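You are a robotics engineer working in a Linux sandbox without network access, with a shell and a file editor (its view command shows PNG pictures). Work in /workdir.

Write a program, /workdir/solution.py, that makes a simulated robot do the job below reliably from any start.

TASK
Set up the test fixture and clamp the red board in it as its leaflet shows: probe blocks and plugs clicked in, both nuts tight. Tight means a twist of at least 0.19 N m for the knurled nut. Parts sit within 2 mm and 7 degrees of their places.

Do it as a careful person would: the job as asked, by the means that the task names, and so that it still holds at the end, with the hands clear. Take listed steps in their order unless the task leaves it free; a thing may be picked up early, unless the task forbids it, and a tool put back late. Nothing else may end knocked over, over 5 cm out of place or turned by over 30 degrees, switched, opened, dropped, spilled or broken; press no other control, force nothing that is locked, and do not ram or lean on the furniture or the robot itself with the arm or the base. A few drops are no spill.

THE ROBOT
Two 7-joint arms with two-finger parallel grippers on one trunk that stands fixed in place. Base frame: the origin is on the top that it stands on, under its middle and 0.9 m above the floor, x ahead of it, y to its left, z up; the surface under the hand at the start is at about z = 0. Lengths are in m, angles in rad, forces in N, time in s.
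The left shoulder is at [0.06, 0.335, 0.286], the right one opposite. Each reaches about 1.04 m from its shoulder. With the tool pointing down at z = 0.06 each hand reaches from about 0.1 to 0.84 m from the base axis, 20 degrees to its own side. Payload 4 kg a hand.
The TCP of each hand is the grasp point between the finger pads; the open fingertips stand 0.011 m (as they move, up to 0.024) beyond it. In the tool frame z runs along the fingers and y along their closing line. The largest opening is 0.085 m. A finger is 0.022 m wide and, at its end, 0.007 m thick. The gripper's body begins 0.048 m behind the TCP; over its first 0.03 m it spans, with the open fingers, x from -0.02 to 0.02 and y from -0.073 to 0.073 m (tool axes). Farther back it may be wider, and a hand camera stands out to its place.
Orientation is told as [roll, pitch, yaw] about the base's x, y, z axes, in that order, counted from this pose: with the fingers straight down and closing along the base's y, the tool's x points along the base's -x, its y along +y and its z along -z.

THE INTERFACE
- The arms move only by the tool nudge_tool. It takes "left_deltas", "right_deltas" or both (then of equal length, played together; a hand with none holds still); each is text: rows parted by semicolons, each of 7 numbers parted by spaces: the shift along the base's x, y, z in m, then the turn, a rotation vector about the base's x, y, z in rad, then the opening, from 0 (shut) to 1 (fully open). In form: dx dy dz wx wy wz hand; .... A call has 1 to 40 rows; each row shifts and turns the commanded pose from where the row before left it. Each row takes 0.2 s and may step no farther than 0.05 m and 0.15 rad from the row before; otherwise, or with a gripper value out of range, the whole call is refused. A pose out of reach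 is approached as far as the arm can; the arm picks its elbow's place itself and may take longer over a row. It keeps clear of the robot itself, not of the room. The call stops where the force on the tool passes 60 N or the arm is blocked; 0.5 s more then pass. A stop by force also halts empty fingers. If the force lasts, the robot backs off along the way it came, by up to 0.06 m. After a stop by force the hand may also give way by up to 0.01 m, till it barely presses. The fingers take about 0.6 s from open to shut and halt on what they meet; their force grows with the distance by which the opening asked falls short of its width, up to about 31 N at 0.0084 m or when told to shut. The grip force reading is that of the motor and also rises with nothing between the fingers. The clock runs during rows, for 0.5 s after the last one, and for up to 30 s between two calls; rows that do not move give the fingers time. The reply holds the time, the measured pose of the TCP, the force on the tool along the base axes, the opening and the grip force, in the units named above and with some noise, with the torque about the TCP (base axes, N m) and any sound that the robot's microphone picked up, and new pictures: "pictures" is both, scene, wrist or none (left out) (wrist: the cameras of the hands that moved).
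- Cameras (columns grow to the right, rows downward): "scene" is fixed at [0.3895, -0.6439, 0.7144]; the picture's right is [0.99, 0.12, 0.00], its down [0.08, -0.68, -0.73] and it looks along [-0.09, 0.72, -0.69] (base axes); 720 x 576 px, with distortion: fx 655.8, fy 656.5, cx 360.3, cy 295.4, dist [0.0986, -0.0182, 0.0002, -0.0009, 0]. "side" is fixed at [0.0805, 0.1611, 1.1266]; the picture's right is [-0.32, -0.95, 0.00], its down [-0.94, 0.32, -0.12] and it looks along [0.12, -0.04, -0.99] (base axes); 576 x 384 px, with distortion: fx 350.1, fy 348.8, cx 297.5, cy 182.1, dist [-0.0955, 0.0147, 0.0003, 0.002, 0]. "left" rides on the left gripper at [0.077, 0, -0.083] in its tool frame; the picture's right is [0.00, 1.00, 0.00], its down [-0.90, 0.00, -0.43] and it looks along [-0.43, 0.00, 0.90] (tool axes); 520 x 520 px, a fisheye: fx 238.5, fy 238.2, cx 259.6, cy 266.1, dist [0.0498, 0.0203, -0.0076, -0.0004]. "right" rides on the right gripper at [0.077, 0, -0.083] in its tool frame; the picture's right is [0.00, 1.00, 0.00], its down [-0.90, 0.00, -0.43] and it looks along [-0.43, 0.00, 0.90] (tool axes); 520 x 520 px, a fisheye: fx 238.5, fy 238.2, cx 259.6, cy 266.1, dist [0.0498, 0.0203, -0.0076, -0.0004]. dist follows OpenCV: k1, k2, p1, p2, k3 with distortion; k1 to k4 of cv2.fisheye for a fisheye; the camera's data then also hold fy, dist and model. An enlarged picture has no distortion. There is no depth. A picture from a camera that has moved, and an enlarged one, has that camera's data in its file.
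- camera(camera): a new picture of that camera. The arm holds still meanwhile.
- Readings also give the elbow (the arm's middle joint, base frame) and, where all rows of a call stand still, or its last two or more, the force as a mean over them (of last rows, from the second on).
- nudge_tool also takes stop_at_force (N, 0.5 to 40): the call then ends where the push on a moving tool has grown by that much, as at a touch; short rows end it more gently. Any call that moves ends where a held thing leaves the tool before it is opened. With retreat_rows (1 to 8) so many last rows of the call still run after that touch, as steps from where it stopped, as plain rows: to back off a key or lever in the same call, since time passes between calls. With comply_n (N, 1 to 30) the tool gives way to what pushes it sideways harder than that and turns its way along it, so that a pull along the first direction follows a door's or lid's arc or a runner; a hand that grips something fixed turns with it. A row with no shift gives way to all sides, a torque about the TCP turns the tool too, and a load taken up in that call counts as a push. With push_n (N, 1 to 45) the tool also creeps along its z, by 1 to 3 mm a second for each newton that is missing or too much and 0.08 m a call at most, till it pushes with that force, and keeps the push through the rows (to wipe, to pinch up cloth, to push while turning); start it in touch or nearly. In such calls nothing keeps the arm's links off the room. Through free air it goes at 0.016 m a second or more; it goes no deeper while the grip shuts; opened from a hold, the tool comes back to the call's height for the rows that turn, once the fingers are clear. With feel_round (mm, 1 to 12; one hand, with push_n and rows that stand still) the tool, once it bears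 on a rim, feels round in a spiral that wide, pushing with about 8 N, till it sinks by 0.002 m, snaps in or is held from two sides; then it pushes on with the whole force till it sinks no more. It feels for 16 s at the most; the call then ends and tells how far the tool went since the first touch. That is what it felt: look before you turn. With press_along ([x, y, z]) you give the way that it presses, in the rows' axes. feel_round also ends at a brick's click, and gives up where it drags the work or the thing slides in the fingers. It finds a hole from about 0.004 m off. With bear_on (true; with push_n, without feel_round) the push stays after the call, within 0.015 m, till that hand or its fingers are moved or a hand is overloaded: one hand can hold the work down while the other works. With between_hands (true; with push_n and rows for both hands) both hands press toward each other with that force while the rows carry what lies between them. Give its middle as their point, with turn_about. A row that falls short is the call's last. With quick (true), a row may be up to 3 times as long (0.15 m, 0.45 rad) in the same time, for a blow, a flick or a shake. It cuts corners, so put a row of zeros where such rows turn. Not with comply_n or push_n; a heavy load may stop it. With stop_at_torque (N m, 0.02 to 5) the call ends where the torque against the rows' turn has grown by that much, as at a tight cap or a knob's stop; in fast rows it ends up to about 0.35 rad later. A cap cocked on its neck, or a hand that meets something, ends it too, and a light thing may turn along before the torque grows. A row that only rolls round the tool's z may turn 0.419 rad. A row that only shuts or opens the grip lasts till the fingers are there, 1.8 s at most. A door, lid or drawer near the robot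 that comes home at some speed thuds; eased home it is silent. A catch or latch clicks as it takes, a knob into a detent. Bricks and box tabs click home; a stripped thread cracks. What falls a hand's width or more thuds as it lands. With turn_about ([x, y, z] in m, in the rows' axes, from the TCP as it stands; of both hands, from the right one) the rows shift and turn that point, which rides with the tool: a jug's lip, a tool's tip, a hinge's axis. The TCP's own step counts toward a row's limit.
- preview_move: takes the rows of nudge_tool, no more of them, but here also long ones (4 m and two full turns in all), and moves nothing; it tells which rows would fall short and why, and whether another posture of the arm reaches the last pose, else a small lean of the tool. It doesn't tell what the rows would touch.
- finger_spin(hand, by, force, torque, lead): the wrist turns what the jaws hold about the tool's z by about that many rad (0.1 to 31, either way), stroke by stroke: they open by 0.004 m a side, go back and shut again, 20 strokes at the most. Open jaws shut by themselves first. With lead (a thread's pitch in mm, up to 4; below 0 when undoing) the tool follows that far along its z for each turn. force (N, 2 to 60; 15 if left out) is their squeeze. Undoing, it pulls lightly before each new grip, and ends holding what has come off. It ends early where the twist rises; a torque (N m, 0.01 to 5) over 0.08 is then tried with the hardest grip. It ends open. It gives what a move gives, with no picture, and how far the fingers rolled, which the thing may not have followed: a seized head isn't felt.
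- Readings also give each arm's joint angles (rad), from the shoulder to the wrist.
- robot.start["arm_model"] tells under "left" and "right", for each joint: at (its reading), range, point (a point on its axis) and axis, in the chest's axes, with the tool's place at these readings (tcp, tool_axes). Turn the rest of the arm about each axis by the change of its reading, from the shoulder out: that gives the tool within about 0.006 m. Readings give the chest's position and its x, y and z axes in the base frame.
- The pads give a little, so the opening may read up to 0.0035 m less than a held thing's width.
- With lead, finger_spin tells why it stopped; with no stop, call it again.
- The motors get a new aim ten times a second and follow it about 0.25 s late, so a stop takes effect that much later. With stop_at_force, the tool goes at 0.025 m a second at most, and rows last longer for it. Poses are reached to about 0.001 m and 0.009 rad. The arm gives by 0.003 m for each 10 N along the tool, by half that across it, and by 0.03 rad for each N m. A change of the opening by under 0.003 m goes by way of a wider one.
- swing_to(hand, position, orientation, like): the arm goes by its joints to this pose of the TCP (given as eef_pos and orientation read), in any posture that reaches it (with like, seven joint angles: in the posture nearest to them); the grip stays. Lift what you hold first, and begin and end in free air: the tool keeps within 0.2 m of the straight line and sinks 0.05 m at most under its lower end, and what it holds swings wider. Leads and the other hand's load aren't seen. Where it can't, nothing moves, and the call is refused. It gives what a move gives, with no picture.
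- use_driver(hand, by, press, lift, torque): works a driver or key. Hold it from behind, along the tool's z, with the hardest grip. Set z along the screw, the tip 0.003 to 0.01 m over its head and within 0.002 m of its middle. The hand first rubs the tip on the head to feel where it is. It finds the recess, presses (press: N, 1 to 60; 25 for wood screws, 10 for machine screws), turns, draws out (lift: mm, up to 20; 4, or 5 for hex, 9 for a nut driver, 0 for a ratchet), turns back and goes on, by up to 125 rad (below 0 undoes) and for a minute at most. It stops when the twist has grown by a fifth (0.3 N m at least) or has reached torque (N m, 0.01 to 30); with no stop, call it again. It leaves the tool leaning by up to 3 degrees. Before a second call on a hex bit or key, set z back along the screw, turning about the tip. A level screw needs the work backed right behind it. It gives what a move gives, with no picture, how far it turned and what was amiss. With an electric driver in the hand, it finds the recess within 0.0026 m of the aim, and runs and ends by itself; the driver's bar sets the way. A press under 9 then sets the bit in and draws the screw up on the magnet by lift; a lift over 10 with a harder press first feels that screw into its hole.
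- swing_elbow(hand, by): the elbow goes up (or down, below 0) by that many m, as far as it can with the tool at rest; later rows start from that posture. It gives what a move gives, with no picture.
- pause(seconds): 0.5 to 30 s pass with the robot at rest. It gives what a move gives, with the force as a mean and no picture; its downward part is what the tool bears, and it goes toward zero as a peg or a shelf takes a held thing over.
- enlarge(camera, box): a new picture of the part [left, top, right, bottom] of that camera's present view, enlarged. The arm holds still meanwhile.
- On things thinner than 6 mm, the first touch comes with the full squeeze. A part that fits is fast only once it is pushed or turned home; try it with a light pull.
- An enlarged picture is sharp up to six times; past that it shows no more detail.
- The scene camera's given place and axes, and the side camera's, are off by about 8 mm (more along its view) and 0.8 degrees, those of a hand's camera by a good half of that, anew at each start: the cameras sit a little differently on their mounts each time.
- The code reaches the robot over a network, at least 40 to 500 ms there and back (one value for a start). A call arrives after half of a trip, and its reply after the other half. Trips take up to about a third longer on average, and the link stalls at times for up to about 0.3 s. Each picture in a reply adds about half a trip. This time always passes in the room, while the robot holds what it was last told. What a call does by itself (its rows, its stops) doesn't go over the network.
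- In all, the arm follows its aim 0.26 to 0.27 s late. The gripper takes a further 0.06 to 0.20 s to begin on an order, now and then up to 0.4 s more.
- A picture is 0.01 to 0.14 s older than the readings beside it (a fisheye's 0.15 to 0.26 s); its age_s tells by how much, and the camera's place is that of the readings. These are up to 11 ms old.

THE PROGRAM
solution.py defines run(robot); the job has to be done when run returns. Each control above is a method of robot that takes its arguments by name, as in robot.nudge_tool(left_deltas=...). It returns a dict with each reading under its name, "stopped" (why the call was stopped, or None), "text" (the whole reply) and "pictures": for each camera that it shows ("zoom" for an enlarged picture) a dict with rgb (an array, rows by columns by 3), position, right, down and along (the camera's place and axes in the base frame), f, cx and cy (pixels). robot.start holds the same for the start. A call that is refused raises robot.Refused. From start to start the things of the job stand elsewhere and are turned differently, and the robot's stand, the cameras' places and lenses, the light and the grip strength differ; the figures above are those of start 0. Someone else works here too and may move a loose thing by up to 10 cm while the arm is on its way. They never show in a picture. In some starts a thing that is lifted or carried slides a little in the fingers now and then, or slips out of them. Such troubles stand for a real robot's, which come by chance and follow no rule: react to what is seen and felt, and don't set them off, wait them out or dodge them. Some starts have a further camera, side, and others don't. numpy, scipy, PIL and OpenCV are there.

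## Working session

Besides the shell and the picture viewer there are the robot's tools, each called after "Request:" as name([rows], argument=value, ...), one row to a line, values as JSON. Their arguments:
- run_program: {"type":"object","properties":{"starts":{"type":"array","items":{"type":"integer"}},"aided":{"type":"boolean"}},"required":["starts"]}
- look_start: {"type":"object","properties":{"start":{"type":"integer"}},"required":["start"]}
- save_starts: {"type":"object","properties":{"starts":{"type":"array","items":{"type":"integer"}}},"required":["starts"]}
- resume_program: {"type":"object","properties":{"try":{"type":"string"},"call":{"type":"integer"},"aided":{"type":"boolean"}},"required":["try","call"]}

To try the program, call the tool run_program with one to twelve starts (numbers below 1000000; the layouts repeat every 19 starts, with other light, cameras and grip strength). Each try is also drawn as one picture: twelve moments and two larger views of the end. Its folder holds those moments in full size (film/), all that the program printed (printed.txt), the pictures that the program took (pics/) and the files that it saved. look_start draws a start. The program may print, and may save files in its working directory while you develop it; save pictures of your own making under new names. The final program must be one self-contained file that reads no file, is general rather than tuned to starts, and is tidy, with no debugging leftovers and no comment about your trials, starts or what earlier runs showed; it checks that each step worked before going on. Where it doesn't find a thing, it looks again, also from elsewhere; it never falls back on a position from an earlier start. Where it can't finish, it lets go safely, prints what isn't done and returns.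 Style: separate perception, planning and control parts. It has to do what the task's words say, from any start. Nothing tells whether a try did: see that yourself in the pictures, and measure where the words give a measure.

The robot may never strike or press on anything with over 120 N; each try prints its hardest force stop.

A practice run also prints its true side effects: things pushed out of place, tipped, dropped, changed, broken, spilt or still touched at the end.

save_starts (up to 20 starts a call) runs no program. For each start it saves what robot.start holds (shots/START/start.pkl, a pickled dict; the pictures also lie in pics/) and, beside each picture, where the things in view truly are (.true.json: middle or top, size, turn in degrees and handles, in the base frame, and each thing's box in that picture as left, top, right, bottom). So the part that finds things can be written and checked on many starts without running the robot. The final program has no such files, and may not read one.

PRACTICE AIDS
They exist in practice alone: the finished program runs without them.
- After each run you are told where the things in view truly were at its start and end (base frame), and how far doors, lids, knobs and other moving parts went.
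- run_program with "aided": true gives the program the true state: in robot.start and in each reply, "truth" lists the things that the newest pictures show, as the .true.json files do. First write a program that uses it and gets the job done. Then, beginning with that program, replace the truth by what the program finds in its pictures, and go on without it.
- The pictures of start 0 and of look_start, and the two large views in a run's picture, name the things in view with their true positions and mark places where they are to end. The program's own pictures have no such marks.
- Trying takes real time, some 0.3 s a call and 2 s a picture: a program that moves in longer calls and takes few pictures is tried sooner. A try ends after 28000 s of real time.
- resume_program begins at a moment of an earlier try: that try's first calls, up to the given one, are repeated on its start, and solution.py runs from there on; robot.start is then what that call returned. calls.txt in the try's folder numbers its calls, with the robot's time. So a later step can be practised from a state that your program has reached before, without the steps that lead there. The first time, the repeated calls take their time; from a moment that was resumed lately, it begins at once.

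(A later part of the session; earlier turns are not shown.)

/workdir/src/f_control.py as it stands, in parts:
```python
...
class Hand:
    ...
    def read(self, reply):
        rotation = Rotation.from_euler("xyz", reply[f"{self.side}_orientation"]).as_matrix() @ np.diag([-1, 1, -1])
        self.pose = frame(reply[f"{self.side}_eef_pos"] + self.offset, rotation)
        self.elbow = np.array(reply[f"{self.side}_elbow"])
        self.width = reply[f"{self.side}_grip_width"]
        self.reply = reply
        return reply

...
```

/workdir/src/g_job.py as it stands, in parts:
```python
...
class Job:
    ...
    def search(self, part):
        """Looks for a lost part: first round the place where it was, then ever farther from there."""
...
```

```bash
cd /workdir && mkdir -p bak/src_016 && cp src/* bak/src_016/ && wc runs/016_*/out.txt && cut -c1-260 runs/016_start3/out.txt | sed -e 's/array//g' | head -150
```

```text
  252  4924 25770 runs/016_start0/out.txt
  200  3976 20752 runs/016_start3/out.txt
  204  4066 21173 runs/016_start6/out.txt
  212  4273 22409 runs/016_start9/out.txt
  868 17239 90104 total
[71 46s] calib [(([ 2.5, -0.3, 14.2]), ([ 2.7,  0.4, -9.2])), (([ 8.4, -3.6, -2.7]), ([-8.3, -2.5, -3.4]))] [0.1 8.8 0. ] [0. 0. 3.] n 8
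[71 46s] NOTE [('sleeve', 'black', 0.81), ('nut', 'yellow', 0.76), ('block', 'yellow', 0.72), ('block', 'blue', 0.7), ('block', 'red', 0.7), ('block', 'orange', 0.68), ('nut', 'yellow', 0.68), ('sleeve', 'black', 0.67), ('board', 'red', 0.65), ('pin', 'steel',
[71 46s] PLAN red probe block L seat 0.65 lean 9 9 w 15.8 short 0 real 279
[81 94s] calib [(([ 2.7,  0.5, 14.6]), ([ 4.4, -0.8, -6. ]))] [0.2 0.2 0. ] [ 0.   0.  -0.2] n 5
[81 94s] again red probe block
[81 94s] PLAN red probe block L seat 0.65 lean 9 9 w 15.8 short 0 real 329
[85 101s]   confirm v001 0.84 last 0.8 [ 0.8 -0.6  0. ] [-0.   0.  -0.5] at [512.8 539.8   9.5] tilt 0
[88 106s]   took w 15.7 of 15.8 [-1.   0.  -0.2] [0. 0. 0.]
[90 111s]   fixture v002 0.8 356 [-0.3 -0.8  0.6] [-0.1 -0.1 -0. ]
[91 111s]   held v003 0.76 64 [-1.   0.7  0.1] [ 0.1 -0.8  0. ] | free 0.77 [-0.6  0.7  0.6] [0.  0.7 0.1]
[93 116s]     nudge_ l 5 {'push_n': 25, 'press_along': [0, 0, -1], 'feel_round': 3} [291.7 254.2  62.9] F [0.6, 0.5, -1.0] w 0.0157 [0.18, 0.45, -0.052, 2.353, -0.108, 0.483, -0.386] the left tool went since the first touch: [0.0003, 0.0003, -0.0008] | heard: 
[93 116s]   drive True from [ 0.3 -0.4 11.5] [ 0.  -0.2 -0.1] to [-0.3 -0.1 -0.3] [ 0.   1.2 -0.1]
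[96 118s]   fixture v004 0.81 215 [-0.1  0.   0.3] [-0.  -0.1  0.1]
[96 118s]   seated? block 0.74 106 [ 0.  -0.1 -0.2] [-0.3 -0.3 -0.1]
[96 118s] SEATED red probe block
[96 118s] PLAN yellow probe block L seat 0.49 lean 9 9 w 15.8 short 0 real 366
[100 123s]   confirm v005 0.82 last 0.81 [-0.4 -0.8 -0. ] [ 0.  -0.   0.7] at [363.1 360.    9.5] tilt 0
[104 130s]   took w 15.8 of 15.8 [-0.5  0.  -0.1] [0. 0. 0.]
[106 133s]   fixture v006 0.74 396 [-0.4  0.5  0.5] [-0.1  0.   0. ]
[107 133s]   held v007 0.76 66 [0.2 0.7 0. ] [-0.  -1.3  0. ] | free 0.78 [-0.3  0.7  1. ] [-0.  -0.8  0. ]
[110 138s]     nudge_ l 5 {'push_n': 25, 'press_along': [0, 0, -1], 'feel_round': 3} [337.  266.3  64.4] F [1.3, 0.5, 1.6] w 0.0158 [0.133, 0.492, -0.03, 2.225, -0.087, 0.569, -0.339] the left tool went since the first touch: [0.0008, -0.0001, -0.0008] | heard
[110 138s]   drive True from [-0.4 -0.6 10.3] [-0.1  0.2 -0.3] to [ 0.7 -0.2  0.9] [-0.1  1.1 -0.2]
[113 141s]   fixture v008 0.76 222 [ 0.2 -0.1  0.5] [-0.  -0.   0.1]
[113 141s]   seated? block 0.76 108 [-0.4 -0.1 -0.6] [-0.2  0.2 -0.2]
[113 141s] SEATED yellow probe block
[113 141s] PLAN blue probe block L seat 0.49 lean 9 9 w 15.8 short 0 real 403
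[117 146s]   confirm v009 0.72 last 0.84 [ 0.5 -1.5  0. ] [-0.  -0.   0.4] at [346.7 560.5   9.5] tilt 0
[120 152s]   took w 15.9 of 15.8 [0.3 0.  0.4] [0. 0. 0.]
[122 156s]   fixture v010 0.79 308 [ 0.3 -0.1  0.6] [-0. -0. -0.]
[123 156s]   held v011 0.78 77 [-0.3  0.8  0.1] [0.2 0.9 0. ] | free 0.77 [-0.5  0.7  0.3] [0.2 0.7 0. ]
[125 171s]     nudge_ l 5 {'push_n': 25, 'press_along': [0, 0, -1], 'feel_round': 3} [300.5 217.2  63.3] F [1.0, 0.6, 1.0] w 0.0159 [0.244, 0.473, -0.106, 2.297, -0.094, 0.508, -0.496] the left tool went since the first touch: [-0.0022, -0.0007, -0.0079] | hea
[125 171s]   drive True from [ 1.5  0.4 10.6] [ 0.   0.1 -0.2] to [-0.3 -0.6 -0.7] [-0.  -0.7 -1.1]
[128 174s]   fixture v012 0.71 240 [ 0.  -0.2  0.4] [-0. -0.  0.]
[128 174s]   seated? block 0.74 108 [-0.1 -0.4 -0.3] [-0.9  0.1 -0.6]
[128 174s] SEATED blue probe block
[128 174s] PLAN orange probe block L seat 0.23 lean 0 0 w 15.8 short 0 real 453
[132 179s]   confirm v013 0.55 last 0.02 [ 0.  -1.9  0. ] [ 0.  -0.  -0.5] at [493.6 299.1   9.5] tilt 0
[132 179s] TROUBLE it is not where it was
[151 193s] NOTE [('block', 'orange', 0.81)] lost []
[151 193s] PLAN orange probe block L seat 0.24 lean 0 0 w 15.8 short 0 real 499
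[155 200s]   confirm v014 0.77 last 0.79 [0.2 1.  0. ] [-0.   0.  -0.1] at [523.7 299.7   9.5] tilt 0
[159 206s]   took w 16.0 of 15.8 [0.4 0.  0. ] [0. 0. 0.]
[161 210s]   fixture v015 0.73 251 [0.8 1.5 0.3] [-0.  -0.   0.3]
[162 210s]   held v016 0.79 74 [-0.2  0.8  0. ] [-0.1  1.4  0. ] | free 0.81 [-1.1  0.8  0.8] [-0.   0.7  0.1]
[164 215s]     nudge_ l 5 {'push_n': 25, 'press_along': [0, 0, -1], 'feel_round': 3} [344.6 229.2  61.8] F [0.2, 0.0, 0.4] w 0.016 [-0.07, 0.527, -0.543, 2.297, 0.635, 0.457, 1.89] the left tool went since the first touch: [0.0007, 0.0002, -0.0008] | heard: sn
[164 215s]   drive True from [-0.   0.4 12. ] [ 0.1 -0.  -0.2] to [ 0.9  0.3 -0.4] [-0.3  1.  -0.3]
[167 218s]   fixture v017 0.7 152 [ 0.2 -0.3  0.2] [-0.1  0.1  0. ]
[167 218s]   seated? block 0.83 102 [ 0.4  0.2 -0.5] [ 0.6 -1.5 -0.2]
[167 218s] SEATED orange probe block
[167 218s] PLAN front locating pin L seat 0.25 lean 9 9 w 12.0 short 0 real 541
[171 229s]   confirm v018 0.79 last 0.62 [-0.6 -0.   0. ] [ 0. -0. -0.] at [473.  246.5  14.3] tilt 0
[175 236s]   took w 12.0 of 12.0 [-1.1  0.  -0.8] [0. 0. 0.]
[177 239s]   fixture v019 0.65 244 [-1.  -1.6  0.6] [-0.  -0.1 -0.2]
[178 239s]   held v020 0.76 68 [-1.2  0.8  0.2] [-0.3  0.7  0. ] | free 0.75 [-0.8  0.8 -0.5] [-0.2  0.3  0. ]
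[181 251s]     nudge_ l 5 {'push_n': 10, 'press_along': [0, 0, -1], 'feel_round': 3} [267.5 195.5  62.2] F [0.4, 2.0, 1.5] w 0.012 [0.415, 0.475, -0.147, 2.314, 0.058, 0.525, -0.38] the left tool went since the first touch: [-0.0006, -0.0006, 0.0002] | stopped
[181 251s]   drive True from [ 0.7  0.1 12.5] [-0.2  0.2  0.3] to [-1.4 -0.2 -0.3] [0.8 0.  0.3]
[184 254s]   fixture v021 0.64 177 [-0.6  0.2 -0.1] [ 0.  -0.  -0.1]
[184 254s]   seated? pin 0.69 127 [ 0.2 -0.8 -1.2] [-1.4 -1.3  0. ]
[184 254s] SEATED front locating pin
[184 254s] PLAN back locating pin L seat 0.12 lean 0 0 w 12.0 short 0 real 602
[188 260s]   confirm v022 0.73 last 0.61 [-0.2 -0.5  0. ] [-0.  0. -0.] at [497.7 470.1  14.3] tilt 0
[191 265s]   took w 12.0 of 12.0 [0.7 0.  0.5] [0. 0. 0.]
[193 268s]   fixture v023 0.82 315 [0.2 0.1 0.7] [-0.1 -0.  -0. ]
[194 268s]   held v024 0.74 56 [-2.1  0.7  0. ] [-0.3 -1.6 -0. ] | free 0.76 [-3.   0.6  2.1] [-0.3  1.5  0. ]
[196 277s]     nudge_ l 5 {'push_n': 10, 'press_along': [0, 0, -1], 'feel_round': 3} [359.4 285.3  60.5] F [1.6, 1.3, 0.9] w 0.012 [0.223, 0.45, 0.084, 2.332, -0.063, 0.333, -0.494] the left tool went since the first touch: [-0.0029, -0.0014, -0.0088] | stoppe
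[196 277s]   drive True from [ 0.8  0.3 12.1] [0.  0.2 0.1] to [-2.  -1.2 -2.1] [-0.1 -0.3 -0.2]
[199 280s]   fixture v025 0.72 192 [-0.   0.   0.3] [ 0. -0.  0.]
[199 280s]   seated? pin 0.65 122 [-1.3  0.3 -1.6] [ 1.   0.9 -0. ]
[199 280s] again back locating pin
[199 280s] PLAN back locating pin L seat 0.86 lean 27 27 w 12.0 short 0 real 649
[203 288s]   confirm v026 0.66 last 0.65 [1.6 1.5 2.4] [-1.3 -0.  -0. ] at [360.7 287.   43.1] tilt 2
[203 288s] SEATED back locating pin
[203 288s] PLAN back support post L seat 0.51 lean 18 18 w 12.0 short 0 real 664
[207 298s]   confirm v027 0.61 last 0.49 [ 1.7 -0.6 -0. ] [-0.  0.  0.] at [141.3 507.9  11.8] tilt 0
[211 305s]   took w 11.8 of 12.0 [-0.7  0.  -1.2] [0. 0. 0.]
[213 309s]   fixture v028 0.91 121 [0.1 0.2 0.8] [ 0.1 -0.1  0.1]
[214 309s]   held v029 0.66 49 [-3.1  0.6  1.1] [ 0.2 -0.6 -0.1] | free 0.72 [-4.   0.5  2.7] [-0.1 -0.2  0. ]
[216 316s]     nudge_ l 5 {'push_n': 10, 'press_along': [0, 0, -1], 'feel_round': 3} [254.6 257.   62.5] F [-0.8, 0.1, 0.9] w 0.0118 [0.229, 0.506, -0.113, 2.313, 0.04, 0.635, -0.124] the left tool went since the first touch: [-0.002, 0.0007, -0.0078] | stoppe
[216 316s]   drive True from [-0.  -0.5 10.4] [ 0.1 -0.1  0.2] to [-2.   0.2 -0.5] [-0.   0.6  0.1]
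[219 319s]   fixture v030 0.77 103 [-0.7 -0.1  0.3] [ 0.1 -0.   0. ]
[219 319s]   seated? post 0.69 102 [-0.1 -0.2 -1.2] [-0.3 -0.6  0. ]
[219 319s] SEATED back support post
[219 319s] PLAN front support post L seat 0.12 lean 0 0 w 12.0 short 0 real 717
[223 324s]   confirm v031 0.66 last 0.51 [-0.  -0.5  0. ] [0. 0. 0.] at [477.  353.3  11.8] tilt 0
[226 330s]   took w 12.0 of 12.0 [-1.   0.   0.2] [0. 0. 0.]
[228 333s]   fixture v032 0.8 270 [0.1 0.  0.7] [ 0.2  0.  -0.1]
[229 333s]   held v033 0.7 52 [-1.1  0.8  0. ] [0.1 0.1 0. ] | free 0.69 [-2.9  0.6  2.9] [0.2 1.3 0. ]
[231 344s]     nudge_ l 5 {'push_n': 10, 'press_along': [0, 0, -1], 'feel_round': 3} [378.4 224.   60.8] F [-0.4, 1.4, 0.4] w 0.012 [0.386, 0.504, 0.08, 2.194, -0.068, 0.456, -0.675] the left tool went since the first touch: [-0.0002, -0.0011, 0.0] | stopped i
[231 344s]   drive True from [ 0.2  0.8 12.1] [ 0.1  0.1 -0.3] to [-1.3 -1.4 -1.5] [0.6 0.3 0.5]
[234 347s]   fixture v034 0.58 224 [ 0.1 -0.4 -0.4] [ 0.1 -0.1  0.1]
[234 347s]   seated? post 0.74 95 [-1.1 -0.3 -0.9] [ 0.4  0.5 -0. ]
[234 347s] SEATED front support post
[234 347s] PLAN red board R seat 0.27 lean 0 0 w 20.5 short 0 real 768
[246 371s] calib [(([ 7.4, -1.7, -3.2]), ([-3. , -1.1,  1.7]))] [-0.2 -0.5  0. ] [ 0.   0.  -0.1] n 5
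[246 371s] again red board
[246 371s] PLAN red board R seat 0.27 lean 0 0 w 20.5 short 0 real 800
[250 378s]   confirm v035 0.67 last 0.63 [ 0.6 -0.8  1.7] [ 0.9 -0.6 -0.3] at [259.9   8.2  21.9] tilt 1
[253 383s]   took w 22.4 of 20.5 [-0.1  0.  -0.7] [0. 0. 0.]
[255 388s]   fixture v036 0.74 272 [0.1 0.1 0.7] [ 0.1 -0.  -0.2]
[256 388s]   held v037 0.54 248 [-0.3  0.7  0.1] [-0.   0.3  0.2] | free 0.71 [-0.8  0.3  1.7] [ 0.2 -0.6 -0.1]
[258 407s]     nudge_ r 5 {'push_n': 8, 'press_along': [0, 0, -1], 'feel_round': 3} [314.9 243.9  88.7] F [1.1, -0.4, 8.1] w 0.0224 [1.374, 0.983, 0.527, 1.075, -0.476, 1.192, -0.634] the right tool went since the first touch: [-0.0019, 0.0002, 0.0003]
[258 407s]   drive False from [-0.2  1.1  9.5] [ 0.1 -0.   0.1] to [-1.5  2.1  8. ] [ 0.4  0.1 -1. ]
[261 411s]   fixture v038 0.72 269 [-0.9 -0.5  0.5] [ 0.  -0.   0.1]
[262 411s]   held v039 0.56 248 [-0.1 -0.   0.1] [-0.   0.   0.1] | free 0.7 [-0.6 -0.4  1.6] [ 0.2 -0.8 -0.1]
[264 431s]     nudge_ r 5 {'push_n': 8, 'press_along': [0, 0, -1], 'feel_round': 4} [316.2 239.8  82.3] F [-0.7, -0.2, 9.2] w 0.0224 [1.368, 0.979, 0.501, 1.098, -0.445, 1.159, -0.616] the right tool went since the first touch: [0.0009, -0.0019, -0.0002]
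[264 431s]   drive True from [-0.6  0.2  8.3] [-0.  -0.3  0.4] to [ 0.6 -1.5  1.5] [ 0.1 -0.7  0.6]
[267 434s]   fixture v040 0.71 328 [-0.2  0.1  0.6] [ 0.1 -0.1  0. ]
[267 434s]   seated? board 0.72 289 [ 0.6 -0.9 -0. ] [-0.2 -0.3  0.1]
[267 434s] SEATED red board
[267 434s] PLAN left stop sleeve L seat 0.29 lean 18 18 w 17.8 short 0 real 929
[272 447s]   confirm v041 0.82 last 0.67 [-0.5 -2.2 -0. ] [-0.  0.  0.] at [461.9 566.7  19.9] tilt 0
[275 452s]   took w 17.6 of 17.8 [-0.9  0.   0.1] [0. 0. 0.]
[277 456s]   fixture v042 0.72 196 [0.6 0.8 0.2] [-0.  -0.   0.3]
[278 456s]   held v043 0.81 65 [ 0.3  0.7 -0. ] [ 0.1 -0.4 -0. ] | free 0.81 [0.1 0.7 0.4] [ 0.1  0.1 -0. ]
[280 467s]     nudge_ l 5 {'push_n': 8, 'press_along': [0, 0, -1], 'feel_round': 3} [225.8 218.2  78.5] F [0.4, -0.3, 0.9] w 0.0176 [0.492, 0.454, -0.096, 2.316, 0.038, 0.693, -0.063] the left tool went since the first touch: [-0.0004, 0.0014, -0.0585] | stopp
[280 467s]   drive True from [ 0.4 -0.9 62. ] [-0.1  0.1  0.1] to [-0.   0.3  0.2] [0.  0.8 0.2]
[283 471s]   fixture v044 0.54 121 [-0.1 -0.4  0.5] [ 0.1 -0.1 -0.1]
[283 471s]   seated? sleeve 0.81 118 [-0.2  0.4 -0.5] [ 1.1  1.2 -0. ]
[283 471s] SEATED left stop sleeve
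[283 471s] PLAN right stop sleeve R seat 0.12 lean 9 9 w 17.8 short 0 real 986
[289 484s]   confirm v045 0.76 last 0.54 [-0.3 -1.7  0. ] [-0. -0. -0.] at [147.1 261.1  19.9] tilt 0
[292 489s]   took w 16.8 of 17.8 [-0.8  0.   0.6] [0. 0. 0.]
[295 495s]   fixture v046 0.68 274 [-1.2 -0.   1.2] [-0.   0.  -0.2]
[296 495s]   held v047 0.72 55 [-1.4  0.6  0.2] [-0.1 -1.4  0. ] | free 0.77 [-2.2  0.5  2.4] [0.  0.5 0. ]
[298 508s]     nudge_ r 5 {'push_n': 8, 'press_along': [0, 0, -1], 'feel_round': 3} [401.8 265.7  79.5] F [1.7, 0.1, 0.4] w 0.0168 [1.147, 1.145, 0.541, 0.733, -0.644, 1.374, -1.295] the right tool went since the first touch: [0.0, -0.0007, 0.0] | stopped in r
[298 508s]   drive True from [-1.3 -0.2 61.8] [ 0.3 -0.1  0.1] to [ 0.  -0.8  0.4] [ 1.  -0.1 -0.1]
[301 511s]   fixture v048 0.52 194 [ 0.1 -0.4  0.9] [-0.1 -0.   0. ]
[301 511s]   seated? sleeve 0.77 118 [ 0.   0.7 -0.9] [0.9 0.5 0. ]
[301 511s] SEATED right stop sleeve
[301 511s] PLAN pressure plate R seat 0.13 lean 0 0 w 16.3 short 0 real 1063
[305 516s]   confirm v049 0.53 last 0.53 [-0.7 -0.8  0. ] [ 0.  -0.  -0.3] at [ 502.1 -103.7   25.9] tilt 0
[308 521s]   took w 18.1 of 16.3 [1.  0.  0.1] [0. 0. 0.]
[310 525s]   fixture v050 0.57 282 [ 0.6 -0.4  0. ] [ 0.  -0.  -0.1]
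[311 525s]   held v051 0.46 264 [-0.2  0.7 -0. ] [0.  0.6 0. ] | free 0.49 [-0.2  0.6 -0. ] [-0.   0.5  0.1]
[313 532s]     nudge_ r 5 {'push_n': 8, 'press_along': [0, 0, -1], 'feel_round': 3} [314.4 240.  112.4] F [-0.5, -0.1, -1.6] w 0.0181 [1.333, 0.941, 0.433, 1.049, -0.37, 1.227, -0.681] the right tool went since the first touch: [-0.0005, -0.0011, -0.0184] | st
[313 532s]   drive True from [ 1.2  0.2 22.4] [-0.2 -0.2 -0.2] to [-0.4 -1.5 -0. ] [-0.1 -0.3 -0. ]
[316 535s]   fixture v052 0.67 303 [ 0.8  0.3 -0.2] [ 0.  -0.  -0.2]
[316 535s]   seated? plate 0.55 308 [0.1 0.4 0.9] [ 1.1 -0.8 -0.1]
[316 535s] SEATED pressure plate
[316 535s] PLAN left knurled nut L STAGE 0.33 lean 18 18 w 26.0 short 0 real 1116
[321 546s]   confirm v053 0.68 last 0.63 [ 0.4 -1.6  0. ] [ 0. -0.  0.] at [229.2 476.    7.5] tilt 0
[325 553s]   took w 23.8 of 26.0 [-0.1  0.   0.2] [0. 0. 0.]
[330 564s] again left knurled nut
[330 564s] PLAN left knurled nut R seat 0.07 lean 0 0 w 26.0 short 0 real 1157
[335 577s]   confirm v054 0.69 last 0.64 [ 2.2 -2.6 -3.2] [0. 0. 0.] at [403.8  72.6   7.5] tilt 0
[338 582s]   took w 24.1 of 26.0 [ 0.9  0.  -0.8] [0. 0. 0.]
[340 586s]   fixture v055 0.62 241 [ 1.7 -0.1 -0. ] [-0.   0.   0.1]
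[341 586s]   held v056 0.73 65 [-0.7  0.7  0.1] [-0.   2.2 -0. ] | free 0.82 [-2.7  0.4  2.2] [ 0.1  0.7 -0. ]
[343 605s]     nudge_ r 5 {'push_n': 8, 'press_along': [0, 0, -1], 'feel_round': 3} [227.8 216.  117. ] F [0.4, -1.5, 7.9] w 0.0241 [1.203, 0.796, -0.18, 1.306, 0.206, 1.052, 1.501] the right tool went since the first touch: [-0.0004, -0.0006, -0.0013]
[343 605s]   drive True from [ 1.  -0.3 13.1] [0.2 0.  0.3] to [ 0.8 -1.   4.3] [ 0.  -0.6  1. ]
```

View /workdir/runs/016_start3/film.png

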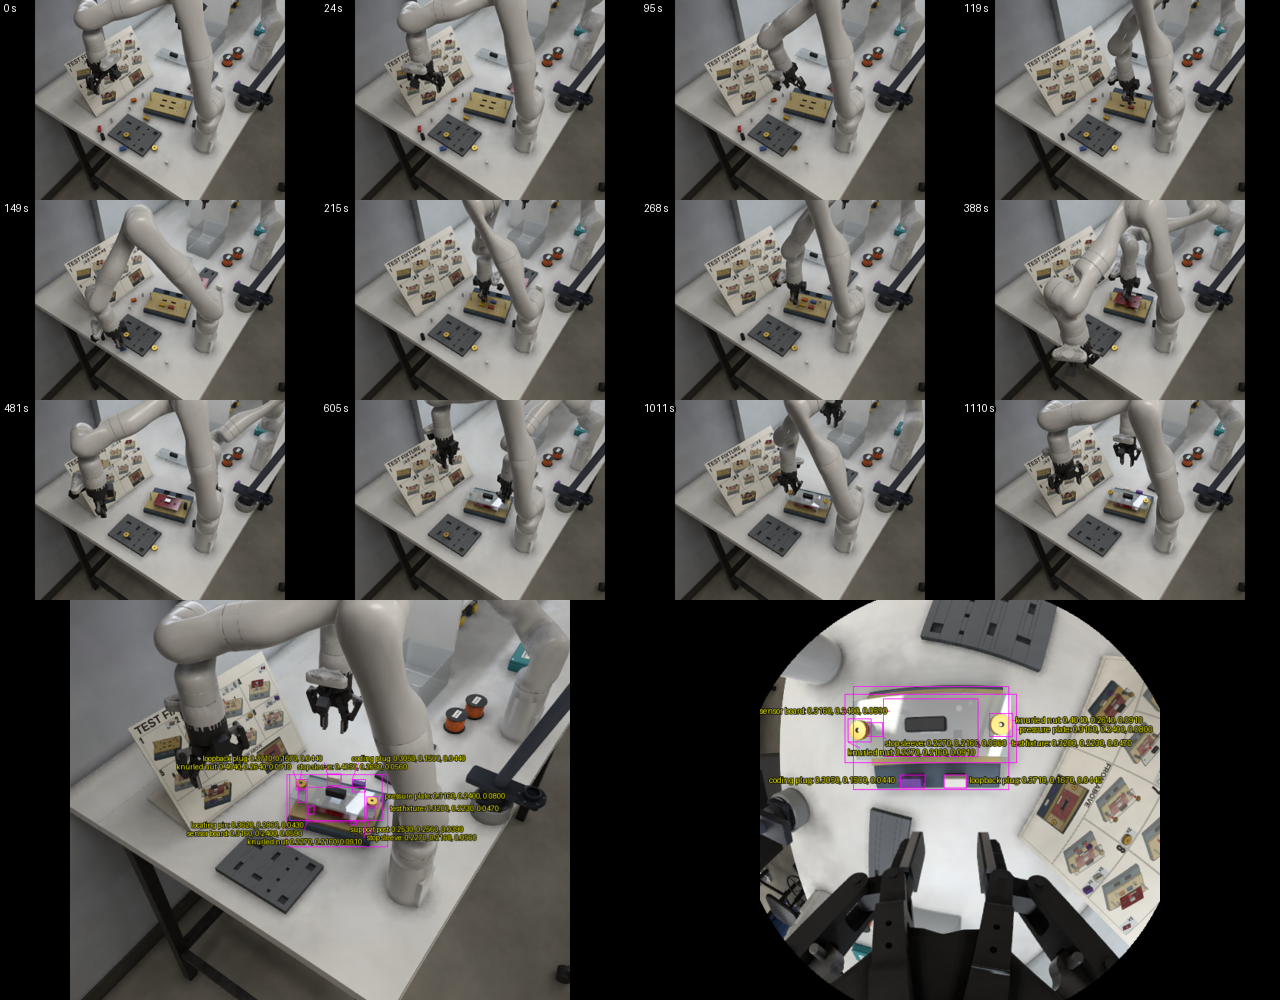

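```bash
cd /workdir && cat > dev/show.py <<'EOF'
"""compact view of a try's log: show.py <folder glob> [from call] [to call] | odd"""
import sys,re,glob
def tidy(l):
    l=l.replace('array','').replace('-0. ','0 ').replace(' 0. ',' 0 ')
    l=re.sub(r"\{'push_n': ([\d.]+), 'press_along': \[0, 0, -1\](?:, 'feel_round': (\d))?\}",r'push\1 f\2',l)
    l=re.sub(r"\{'hand': '\w+', ",'{',l)
    if '-j' not in sys.argv: l=re.sub(r"\[(-?[\d.]+, ){6}-?[\d.]+\] ",'',l)
    l=re.sub(r"the (left|right) tool went since the first touch",'went',l).replace('it sank and bears again, or is held from two sides','SANK').replace('stopped in row','row').replace('nudge_ ','')
    l=re.sub(r' +',' ',l).replace('[ ','[').replace(' ]',']')
    return l.strip()[:330]
args=[a for a in sys.argv[1:] if a!='-j']
for f in sorted(glob.glob(f'/workdir/runs/{args[0]}/out.txt')):
    print('==',f.split('/')[-2]); L=open(f).read().splitlines()
    if len(args)>1 and args[1]=='odd':
        for i,l in enumerate(L):
            if re.search(r'TROUBLE|again|drive False|STAGE|None|Trace|Error|thud|left the tool|reach|END|crack',l) and not (i and 'calib' in L[i-1]): print(tidy(l)[:170])
    elif len(args)>1 and not args[1].isdigit():
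        for l in L:
            if re.search(args[1],l): print(tidy(l))
    else:
        a,b=(int(x) for x in (args[1:]+[0,99999][len(args)-1:])[:2])
        for l in L:
            m=re.match(r'\[(\d+) ',l)
            if not m or a<=int(m[1])<=b: print(tidy(l))
EOF
sed -i 's/|again|/|\\] again|/' dev/show.py; python3 dev/show.py '016_start3' 343 500; python3 dev/show.py '016_start[069]' odd
```

```text
== 016_start3
[343 605s] r 5 push8 f3 [227.8 216. 117.] F [0.4, -1.5, 7.9] w 0.0241 went: [-0.0004, -0.0006, -0.0013]
[343 605s] drive True from [1. -0.3 13.1] [0.2 0 0.3] to [0.8 -1. 4.3] [0 -0.6 1.]
[344 671s] finger r 1 {'by': 31, 'lead': 1, 'torque': 0.3} [226.1 217. 113.2] F [0.6, -0.7, 1.2] w 0.0366 fingers rolled: 17.453 | strokes: 6
[345 731s] finger r 1 {'by': 31, 'lead': 1, 'torque': 0.3} [226.9 217.5 109.9] F [-0.1, 0.5, 0.5] w 0.0366 fingers rolled: 12.566 | strokes: 5
[346 791s] finger r 1 {'by': 31, 'lead': 1, 'torque': 0.3} [225.7 216.2 108.] F [0.2, -0.3, -0.1] w 0.0366 fingers rolled: 8.081 | strokes: 6 | stopped: the twist at the wrist rose to the torque asked for
[349 794s] fixture v057 0.56 96 [-1.9 -1.4 0.6] [0 -0.1 0.2]
[349 794s] seated? nut 0.69 108 [-1.1 0 -2.3] [0.2 -1.3 0]
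[349 794s] again left knurled nut
[349 794s] PLAN left knurled nut R seat 0.07 lean 4 0 w 26.0 short 0 real 1636
[354 802s] confirm v058 0.67 last 0.68 [0.8 0.8 5.] [2.7 3.7 0.2] at [226.9 215.7 91.9] tilt 3
[354 802s] SEATED left knurled nut
[354 802s] PLAN right knurled nut L seat 0.07 lean 1 0 w 26.0 short 0 real 1647
[359 811s] confirm v059 0.73 last 0.73 [-0.3 0.2 -0.9] [-2. -3.3 0] at [374.4 501.3 19.2] tilt 3
[362 816s] took w 24.0 of 26.0 [-1.4 0 -0.5] [0. 0 0.]
[364 819s] fixture v060 0.65 157 [-1.3 0.9 0.7] [-0.1 0.1 0.1]
[365 819s] held v061 0.81 67 [-0.9 0.6 0.1] [-0.2 -0.2 0] | free 0.83 [-1.5 0.6 0.6] [-0.2 -0.7 0]
[367 828s] l 5 push8 f3 [404.2 264.6 115.] F [0.3, -0.2, 0.9] w 0.024 went: [-0.0004, 0.0037, -0.0054] | row 5 (left hand): SANK
[367 828s] drive True from [0.8 -0.7 14.7] [0.1 0.2 0.1] to [0.1 2.2 3.1] [-0.1 0 0.1]
[368 888s] finger l 1 {'by': 31, 'lead': 1, 'torque': 0.3} [404.3 264.7 112.2] F [-0.1, 0.3, 0.3] w 0.0368 fingers rolled: 15.01 | strokes: 6
[369 960s] finger l 1 {'by': 31, 'lead': 1, 'torque': 0.3} [404.7 264.1 109.9] F [-0.3, 0.9, 0.4] w 0.0353 fingers rolled: 15.708 | strokes: 6
[370 1010s] finger l 1 {'by': 31, 'lead': 1, 'torque': 0.3} [404.5 264.6 108.4] F [0.0, 0.0, 0.8] w 0.0361 fingers rolled: 7.627 | strokes: 5 | stopped: the twist at the wrist rose to the torque asked for
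[373 1013s] fixture v062 0.49 109 [-0.1 0.5 0.4] [0.2 0.1 0.2]
[373 1013s] seated? nut 0.67 108 [0 0.7 -1.6] [-1. -0.8 0]
[373 1013s] again right knurled nut
[373 1013s] PLAN right knurled nut L seat 0.07 lean 1 0 w 26.0 short 0 real 2064
[377 1021s] confirm v063 0.76 last 0.71 [1.2 -2.2 3.7] [2. 0.4 0] at [404.5 264.8 91.7] tilt 2
[377 1021s] SEATED right knurled nut
[377 1021s] PLAN purple plug L seat 0.73 lean 9 9 w 34.0 short 0 real 2074
[382 1030s] confirm v064 0.56 last 0.41 [-0.2 0 0] [0 0 1.6] at [89.7 -107.1 15.4] tilt 0
[385 1036s] took w 34.3 of 34.0 [0.3 0 0.4] [0. 0 0.]
[387 1040s] fixture v065 0.64 224 [0.5 0.8 0.8] [0. 0.1 0.1]
[388 1040s] held v066 0.65 97 [1.6 0.2 -0.1] [0.1 1.8 -0.1] | free 0.78 [0.7 0.4 1.5] [0.2 2.7 -0.1]
[390 1045s] l 5 push25 f3 [305.9 147.8 67.] F [1.2, 0.0, 1.8] w 0.0343 went: [0.0005, -0.0001, -0.0048] | heard: snap | row 5 (left hand): SANK
[390 1045s] drive True from [-0.3 -0.9 11.7] [-0.2 -0.1 -0.2] to [0.7 -1.4 3.] [0.2 0.3 -0.4]
[393 1048s] fixture v067 0.56 200 [0.2 -0.1 1.2] [0.1 0 -0.3]
[393 1048s] seated? plug 0.7 143 [-0.2 0.6 0.4] [1. 0 -0.]
[393 1048s] SEATED purple plug
[393 1048s] PLAN white plug L seat 0.55 lean 0 0 w 34.0 short 0 real 2118
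[397 1052s] confirm v068 0.61 last 0.25 [0 2. 0.] [0 0 -0.1] at [159.5 -28.3 15.4] tilt 0
[397 1052s] TROUBLE it is not where it was
[419 1076s] NOTE [('plug', 'white', 0.4)] lost []
[419 1076s] PLAN white plug R seat 0.64 lean 0 0 w 34.0 short 0 real 2163
[424 1088s] confirm v069 0.52 last 0.34 [1.2 -1.7 0] [0 0 0.7] at [159.9 -30.9 15.4] tilt 0
[427 1094s] took w 33.9 of 34.0 [-0.6 0 1.6] [0. 0 0.]
[429 1097s] fixture v070 0.66 107 [0 -1.7 1.5] [0.1 0.1 -0.1]
[430 1097s] held v071 0.73 90 [-1.1 0.6 0] [-0.1 -3. 0.1] | free 0.71 [-1.8 0.6 3.2] [0 2.5 0]
[433 1105s] r 5 push25 f3 [371.5 165.7 67.9] F [0.7, -0.6, 0.4] w 0.0339 went: [0.0002, -0.0009, -0.005] | heard: snap | row 5 (right hand): SANK
[433 1105s] drive True from [0.4 -1.1 10.4] [-0.3 0 -0.2] to [1.3 -1.8 3.1] [1.1 0.3 0]
[436 1108s] fixture v072 0.6 119 [0.4 -1. 1.] [0.1 0.1 -0.1]
[436 1108s] seated? plug 0.61 133 [0.4 -1.7 -0.2] [-2.1 0.4 0.1]
[436 1108s] SEATED white plug
[437 1110s] END real 2215
== 016_start0
[144 198s] TROUBLE the fingers missed it
[150 206s] TROUBLE it is not where it was
[169 240s] TROUBLE there is no clear route for the left hand
[174 253s] again orange probe block
[189 274s] again orange probe block
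[228 348s] again back locating pin
[247 376s] again back support post
[263 404s] again back support post
[278 430s] again back support post
[297 456s] again front support post
[347 559s] again right stop sleeve
[405 1028s] again right knurled nut
[422 1074s] drive False from [0.6 0.1 10.5] [-0.4 -0.1 -0.4] to [0.8 1.7 8.7] [-0.8 -0.2 -0.4]
[428 1097s] drive False from [0 1.1 10.7] [0.2 0.2 -0.1] to [-0.7 2.9 8.3] [0.3 -0.5 -1.]
[434 1115s] drive False from [-0.2 -0.3 11.] [0.3 -0.2 0] to [1.2 0.8 7.6] [1.9 1.7 -0.9]
[435 1116s] TROUBLE it does not go in
[445 1136s] again purple plug
[466 1171s] TROUBLE it is not where it was
[489 1208s] TROUBLE it is not where it was
[536 1265s] END real 2478
== 016_start6
[130 176s] TROUBLE the fingers missed it
[136 186s] TROUBLE it is not where it was
[206 300s] again front locating pin
[226 343s] again back locating pin
[238 380s] again back locating pin
[273 447s] again front support post
[363 792s] again left knurled nut
[386 1030s] again right knurled nut
[422 1094s] END real 2169
== 016_start9
[192 338s] again back locating pin
[211 387s] PLAN front support post R STAGE 0.24 lean 0 0 w 12.0 short 0 real 796
[223 421s] again front support post
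[239 459s] again front support post
[259 514s] l 22 [282.4 -22.3 169.9] F [0.4, -0.6, 0.3] w 0.0001 row 9 (left hand): the held thing left the tool
[259 514s] TROUBLE the left hand was stopped on its way
[367 940s] again left knurled nut
[392 1167s] again right knurled nut
[397 1181s] TROUBLE there is no clear route for the left hand
[408 1208s] l 6 [293.9 164.6 76.] F [0.1, -0.1, -1.0] w 0.0341 left hand out of reach, approached as far as the arm can: row 3 (row 3: joint 4 at its end (1 is at the sho
[409 1215s] l 5 push25 f3 [286.8 163.3 64.9] F [1.3, 0.4, 0.9] w 0.0341 left hand out of reach, approached as far as the arm can: row 5 (row 5: joint 4 at its end (1 is a
[427 1258s] again white plug
[442 1298s] END real 2442
```

```bash
cd /workdir && python3 dev/show.py '016_start9' 385 450 -j; grep -n "out of reach" runs/016_start9/out.txt | cut -c150-700
```

```text
== 016_start9
[386 990s] r 5 push8 f3 [379.1 38.6 115.7] F [-0.5, -2.3, 8.8] w 0.024 [0.602, 0.674, -0.449, 1.641, 0.412, 0.915, 1.484] went: [-0.0002, 0.0002, -0.0014]
[386 990s] drive True from [-0.6 0.1 14.3] [0 -0.2 -0.1] to [-0.8 0.6 3.8] [-0.3 -0.5 -1.2]
[387 1054s] finger r 1 {'by': 31, 'lead': 1, 'torque': 0.3} [380.1 38.7 111.9] F [-0.1, 0.6, -0.6] w 0.0361 [1.363, 0.742, 0.805, 1.665, -0.581, 0.99, -3.063] fingers rolled: 17.977 | strokes: 6
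[388 1126s] finger r 1 {'by': 31, 'lead': 1, 'torque': 0.3} [380.1 38.3 108.9] F [-0.3, -0.2, -0.2] w 0.0368 [1.351, 0.75, 0.799, 1.66, -0.59, 0.998, -3.056] fingers rolled: 15.708 | strokes: 6
[389 1164s] finger r 1 {'by': 31, 'lead': 1, 'torque': 0.3} [380.1 38.1 108.1] F [-0.4, -0.9, 0.1] w 0.0368 [0.923, 0.637, 0.084, 1.651, -0.03, 0.853, -0.918] fingers rolled: 4.485 | strokes: 4 | stopped: the twist at the wrist rose to the torque asked for
[392 1167s] fixture v061 0.49 163 [-0.4 -0.9 0.2] [0.1 0.2 0.1]
[392 1167s] seated? nut 0.74 108 [-0.6 -1. -2.5] [1.5 1. 0]
[392 1167s] again right knurled nut
[392 1167s] PLAN right knurled nut R seat 0.26 lean 4 0 w 26.0 short 0 real 2203
[396 1176s] confirm v062 0.73 last 0.7 [-1.2 0.6 2.6] [0.9 3.5 0] at [379.7 38.9 90.3] tilt 0
[396 1176s] SEATED right knurled nut
[396 1176s] PLAN purple plug L seat 0.66 lean 0 0 w 34.0 short 0 real 2214
[397 1181s] TROUBLE there is no clear route for the left hand
[397 1181s] PLAN purple plug L seat 0.68 lean 0 0 w 34.0 short 0 real 2220
[401 1193s] confirm v063 0.59 last 0.48 [0.5 -0.7 0] [0 0 0.3] at [268.2 -274.6 15.4] tilt 0
[404 1200s] took w 34.1 of 34.0 [0.9 0 -0.2] [0. 0 0.]
[406 1205s] fixture v064 0.71 158 [1. -1.1 0.8] [-0.1 0.1 0.2]
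[407 1205s] held v065 0.67 67 [-10.9 0 -2.] [0.1 -24.7 0.1] | free 0.61 [-1. 0.3 3.] [0.1 2.6 -0.2]
[408 1208s] l 6 [293.9 164.6 76.] F [0.1, -0.1, -1.0] w 0.0341 [1.126, 0.37, 0.421, 2.532, 0.157, 0.087, -0.902] left hand out of reach, approached as far as the arm can: row 3 (row 3: joint 4 at its end (1 is at the shoulder); short by 0.002 m and 0.087 rad)
[409 1215s] l 5 push25 f3 [286.8 163.3 64.9] F [1.3, 0.4, 0.9] w 0.0341 [1.154, 0.415, 0.419, 2.545, 0.18, 0.051, -0.956] left hand out of reach, approached as far as the arm can: row 5 (row 5: joint 4 at its end (1 is at the shoulder); short by 0.0 m and 0.0 rad) | went: [-0.0046, -0.0006, -0.0051] | heard: snap | row 5 (left h
[409 1215s] drive True from [2.5 0.8 15.4] [-0.1 10.7 0] to [-4.6 -0.5 4.3] [0.7 10.9 -0.2]
[412 1219s] fixture v066 0.65 114 [-0.5 -0.7 -1.2] [0 -0.1 0.2]
[412 1219s] seated? plug 0.57 91 [-0.2 0.1 -0.3] [3.1 0.3 0]
[412 1219s] SEATED purple plug
[412 1219s] PLAN white plug L seat 0.55 lean 0 0 w 34.0 short 0 real 2287
[416 1231s] confirm v067 0.71 last 0.4 [1.7 -0.7 0] [0 0 1.3] at [289.1 -329.1 15.4] tilt 0
[419 1237s] took w 33.8 of 34.0 [0.3 0 0.8] [0. 0 0.]
[421 1243s] fixture v068 0.69 148 [0.2 0.3 0.4] [0 -0.2 0.1]
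[422 1243s] held v069 0.7 93 [1.8 -0.5 0] [0 2.3 -0.1] | free 0.69 [1.2 -0.4 1.3] [-0.1 3.8 0]
[424 1254s] l 5 push25 f3 [295.4 96.4 65.7] F [-0.4, 0.0, 2.2] w 0.0338 [0.333, 0.569, -0.634, 2.224, 0.745, 0.534, 1.593] went: [0.0004, 0.0003, -0.0056] | heard: snap | row 5 (left hand): SANK
[424 1254s] drive True from [-0.4 0.1 12.3] [-0.2 0 -0.1] to [-1.9 -0.1 3.1] [-0.3 0.2 -0.1]
[427 1258s] fixture v070 0.51 161 [0.3 -0.1 -0.5] [-0.1 -0.2 0]
[427 1258s] seated? plug 0.81 141 [-0.4 0.6 1.7] [2.8 -0.1 0]
[427 1258s] again white plug
[427 1258s] PLAN white plug L seat 0.53 lean 0 0 w 34.0 short 0 real 2366
[431 1264s] confirm v071 0.62 last 0.54 [-0.3 0 0.5] [0 0.4 0.2] at [294.7 96.1 44.] tilt 0
[434 1270s] took w 33.8 of 34.0 [0.6 0 -0.4] [0. 0 0.]
[435 1288s] l 5 push25 f2 [295.5 96.4 64.9] F [-4.4, -4.4, 8.2] w 0.0338 [0.251, 0.611, -0.705, 2.189, 0.705, 0.583, 1.682] went: [0.0, 0.0002, -0.0001]
[437 1291s] l 7 {'stop_at_force': 3} [295.6 96.4 64.9] F [0.3, -0.3, 0.7] w 0.0338 [0.248, 0.611, -0.705, 2.189, 0.702, 0.581, 1.674] row 2 (left hand): the force on the tool changed by as much as was asked; the commanded pose now lies on the row's line, as far along as the tool got
[437 1291s] drive True from [0. 0 3.6] [0. 0 0.] to [0.2 0.1 3.5] [0.1 0.1 -0.1]
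[441 1296s] fixture v072 0.54 157 [-0.1 0.2 0.3] [0 -0.3 0.2]
[441 1296s] seated? plug 0.84 139 [-0.3 0.8 0.6] [1.9 0.1 -0.1]
[441 1296s] SEATED white plug
[442 1298s] END real 2442
each, approached as far as the arm can: row 3 (row 3: joint 4 at its end (1 is at the shoulder); short by 0.002 m and 0.087 rad)
5, 0.419, 2.545, 0.18, 0.051, -0.956] left hand out of reach, approached as far as the arm can: row 5 (row 5: joint 4 at its end (1 is at the shoulder); short by 0.0 m and 0.0 rad) | the left tool went since the first touch: [-0.0046, -0.0006, -0.0051] | heard: snap | stopped in row 5 (left hand): it sank and bears again, or is held from two sides
```

```bash
cd /workdir && python3 dev/show.py '016_start0' 405 540
```

```text
== 016_start0
[405 1028s] fixture v072 0.65 229 [-0.9 0.4 0.5] [0. 0.1 0.5]
[405 1028s] seated? nut 0.67 109 [-0.4 1.2 -1.8] [-1.1 -1.6 0]
[405 1028s] again right knurled nut
[405 1028s] PLAN right knurled nut L seat 0.08 lean 3 0 w 26.0 short 0 real 2057
[409 1036s] confirm v073 0.59 last 0.57 [-0.9 1.7 -5.4] [3. -0.5 0.1] at [380.4 38.8 92.2] tilt 2
[409 1036s] SEATED right knurled nut
[409 1036s] PLAN purple plug L seat 1.22 lean 18 18 w 14.5 short 0 real 2067
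[413 1043s] confirm v074 0.53 last 0.55 [-0.9 0 0] [0 0 1.9] at [93.3 -248.6 15.4] tilt 0
[416 1048s] took w 14.9 of 14.5 [1.3 0 1.1] [0. 0 0.]
[418 1054s] fixture v075 0.57 141 [1.2 2.4 -4.] [0 -0.1 0.4]
[419 1054s] held v076 0.62 84 [-8.1 -0.9 -0.6] [0 -15.1 -0.3] | free 0.73 [-5.6 -1. -1.2] [0 -2.1 -0.2]
[422 1074s] l 5 push25 f3 [295.8 166.6 74.3] F [-2.5, -3.0, 7.2] w 0.0149 went: [0.0004, 0.0018, 0.0001]
[422 1074s] drive False from [0.6 0.1 10.5] [-0.4 -0.1 -0.4] to [0.8 1.7 8.7] [-0.8 -0.2 -0.4]
[425 1078s] fixture v077 0.49 107 [0.5 0.1 1.4] [-0.1 0.1 -0.2]
[426 1078s] held v078 0.5 80 [1.4 -0.2 -0.1] [0.1 1.4 0.1] | free 0.57 [3.8 0 -4.4] [0.2 5. 0]
[428 1097s] l 5 push25 f4 [295. 167.6 74.1] F [8.3, 3.6, 6.5] w 0.0149 went: [-0.0009, 0.0018, -0.0002]
[428 1097s] drive False from [0 1.1 10.7] [0.2 0.2 -0.1] to [-0.7 2.9 8.3] [0.3 -0.5 -1.]
[431 1100s] fixture v079 0.51 105 [0. 0.3 1.5] [-0.2 0.1 0]
[432 1100s] held v080 0.65 81 [1.8 0 -0.2] [0.2 1.5 0.2] | free 0.7 [2.7 0.1 -1.8] [0.2 1.9 0.2]
[434 1115s] l 5 push25 f5 [297.1 166.5 73.4] F [0.2, -0.1, 0.8] w 0.0149 went: [0.0013, 0.0008, -0.0008] | row 5 (left hand): SANK
[434 1115s] drive False from [-0.2 -0.3 11.] [0.3 -0.2 0] to [1.2 0.8 7.6] [1.9 1.7 -0.9]
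[435 1116s] TROUBLE it does not go in
[440 1125s] PLAN purple plug R seat 0.54 lean 3 0 w 34.0 short 0 real 2262
[445 1136s] confirm v081 0.75 last 0.72 [-0.8 -5.6 -5.1] [-0.9 -3.5 1.3] at [177.5 125.2 14.] tilt 2
[445 1136s] again purple plug
[445 1136s] PLAN purple plug R seat 0.54 lean 2 0 w 34.0 short 0 real 2277
[449 1140s] confirm v082 0.61 last 0.41 [-1. -0.6 1.3] [-0.9 1.7 -0.1] at [177. 124.8 15.4] tilt 0
[452 1145s] took w 34.0 of 34.0 [0.4 0 -0.5] [0. 0 0.]
[454 1148s] fixture v083 0.63 224 [-1.2 -1.3 0.1] [0 -0.1 -0.6]
[455 1148s] held v084 0.68 89 [-0.1 -0.1 0.1] [-0.1 -1.1 0.1] | free 0.69 [-1.5 -0.7 2.7] [0.1 1.2 -0.1]
[457 1155s] r 5 push25 f3 [296.4 163.8 65.2] F [0.5, 1.0, 0.6] w 0.034 went: [-0.0002, -0.0006, -0.0055] | heard: snap | row 5 (right hand): SANK
[457 1155s] drive True from [-1.1 0.3 10.8] [-0.1 0.1 0.4] to [-0.8 0.2 2.7] [0.4 -0.4 0.3]
[461 1159s] fixture v085 0.49 193 [0.1 -0.3 0.6] [0 -0.1 -0.3]
[461 1159s] seated? plug 0.68 141 [-0.2 1.1 -0.9] [-1.2 -0.4 0.2]
[461 1159s] SEATED purple plug
[461 1159s] PLAN white plug L seat 0.57 lean 0 0 w 34.0 short 0 real 2328
[466 1171s] confirm v086 0.62 last 0.21 [-1.6 -1.6 0] [0 0 -0.2] at [170. -143.7 15.4] tilt 0
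[466 1171s] TROUBLE it is not where it was
[483 1193s] NOTE [('plug', 'white', 0.38), ('plug', 'white', 0.38)] lost []
[483 1193s] PLAN white plug L seat 0.57 lean 0 0 w 34.0 short 0 real 2378
[489 1208s] confirm v087 0.46 last 0.23 [1.9 -1.6 0] [0 0 1.1] at [173. -144. 15.4] tilt 0
[489 1208s] TROUBLE it is not where it was
[520 1235s] NOTE [('plug', 'white', 0.28)] lost []
[520 1235s] PLAN white plug R seat 0.94 lean 18 18 w 34.0 short 0 real 2442
[524 1244s] confirm v088 0.59 last 0.29 [-0.6 -0.6 0] [0 0 -1.3] at [171.2 -143.4 15.4] tilt 0
[527 1249s] took w 33.7 of 34.0 [-0.7 0 1.] [0. 0 0.]
[529 1255s] fixture v089 0.63 202 [0.7 0.4 0.4] [0 -0.1 0.1]
[530 1255s] held v090 0.55 100 [1. 0.6 -0.2] [0.1 0.5 -0.1] | free 0.62 [-0.7 0.7 2.4] [-0.1 0.4 0.2]
[532 1261s] r 5 push25 f3 [291.1 95.7 68.8] F [-0.7, 0.1, -0.3] w 0.0337 went: [-0.0004, 0.0004, -0.0055] | heard: snap | row 5 (right hand): SANK
[532 1261s] drive True from [-0.7 -0.4 11.8] [-0.1 0.2 0.3] to [-1.4 0.7 2.9] [-0.3 -0.4 0.2]
[535 1263s] fixture v091 0.56 205 [-0.9 0.6 0.8] [0.1 0 0.3]
[535 1263s] seated? plug 0.73 145 [0.1 0.7 0.5] [0.7 -0.1 0]
[535 1263s] SEATED white plug
[536 1265s] END real 2478
```

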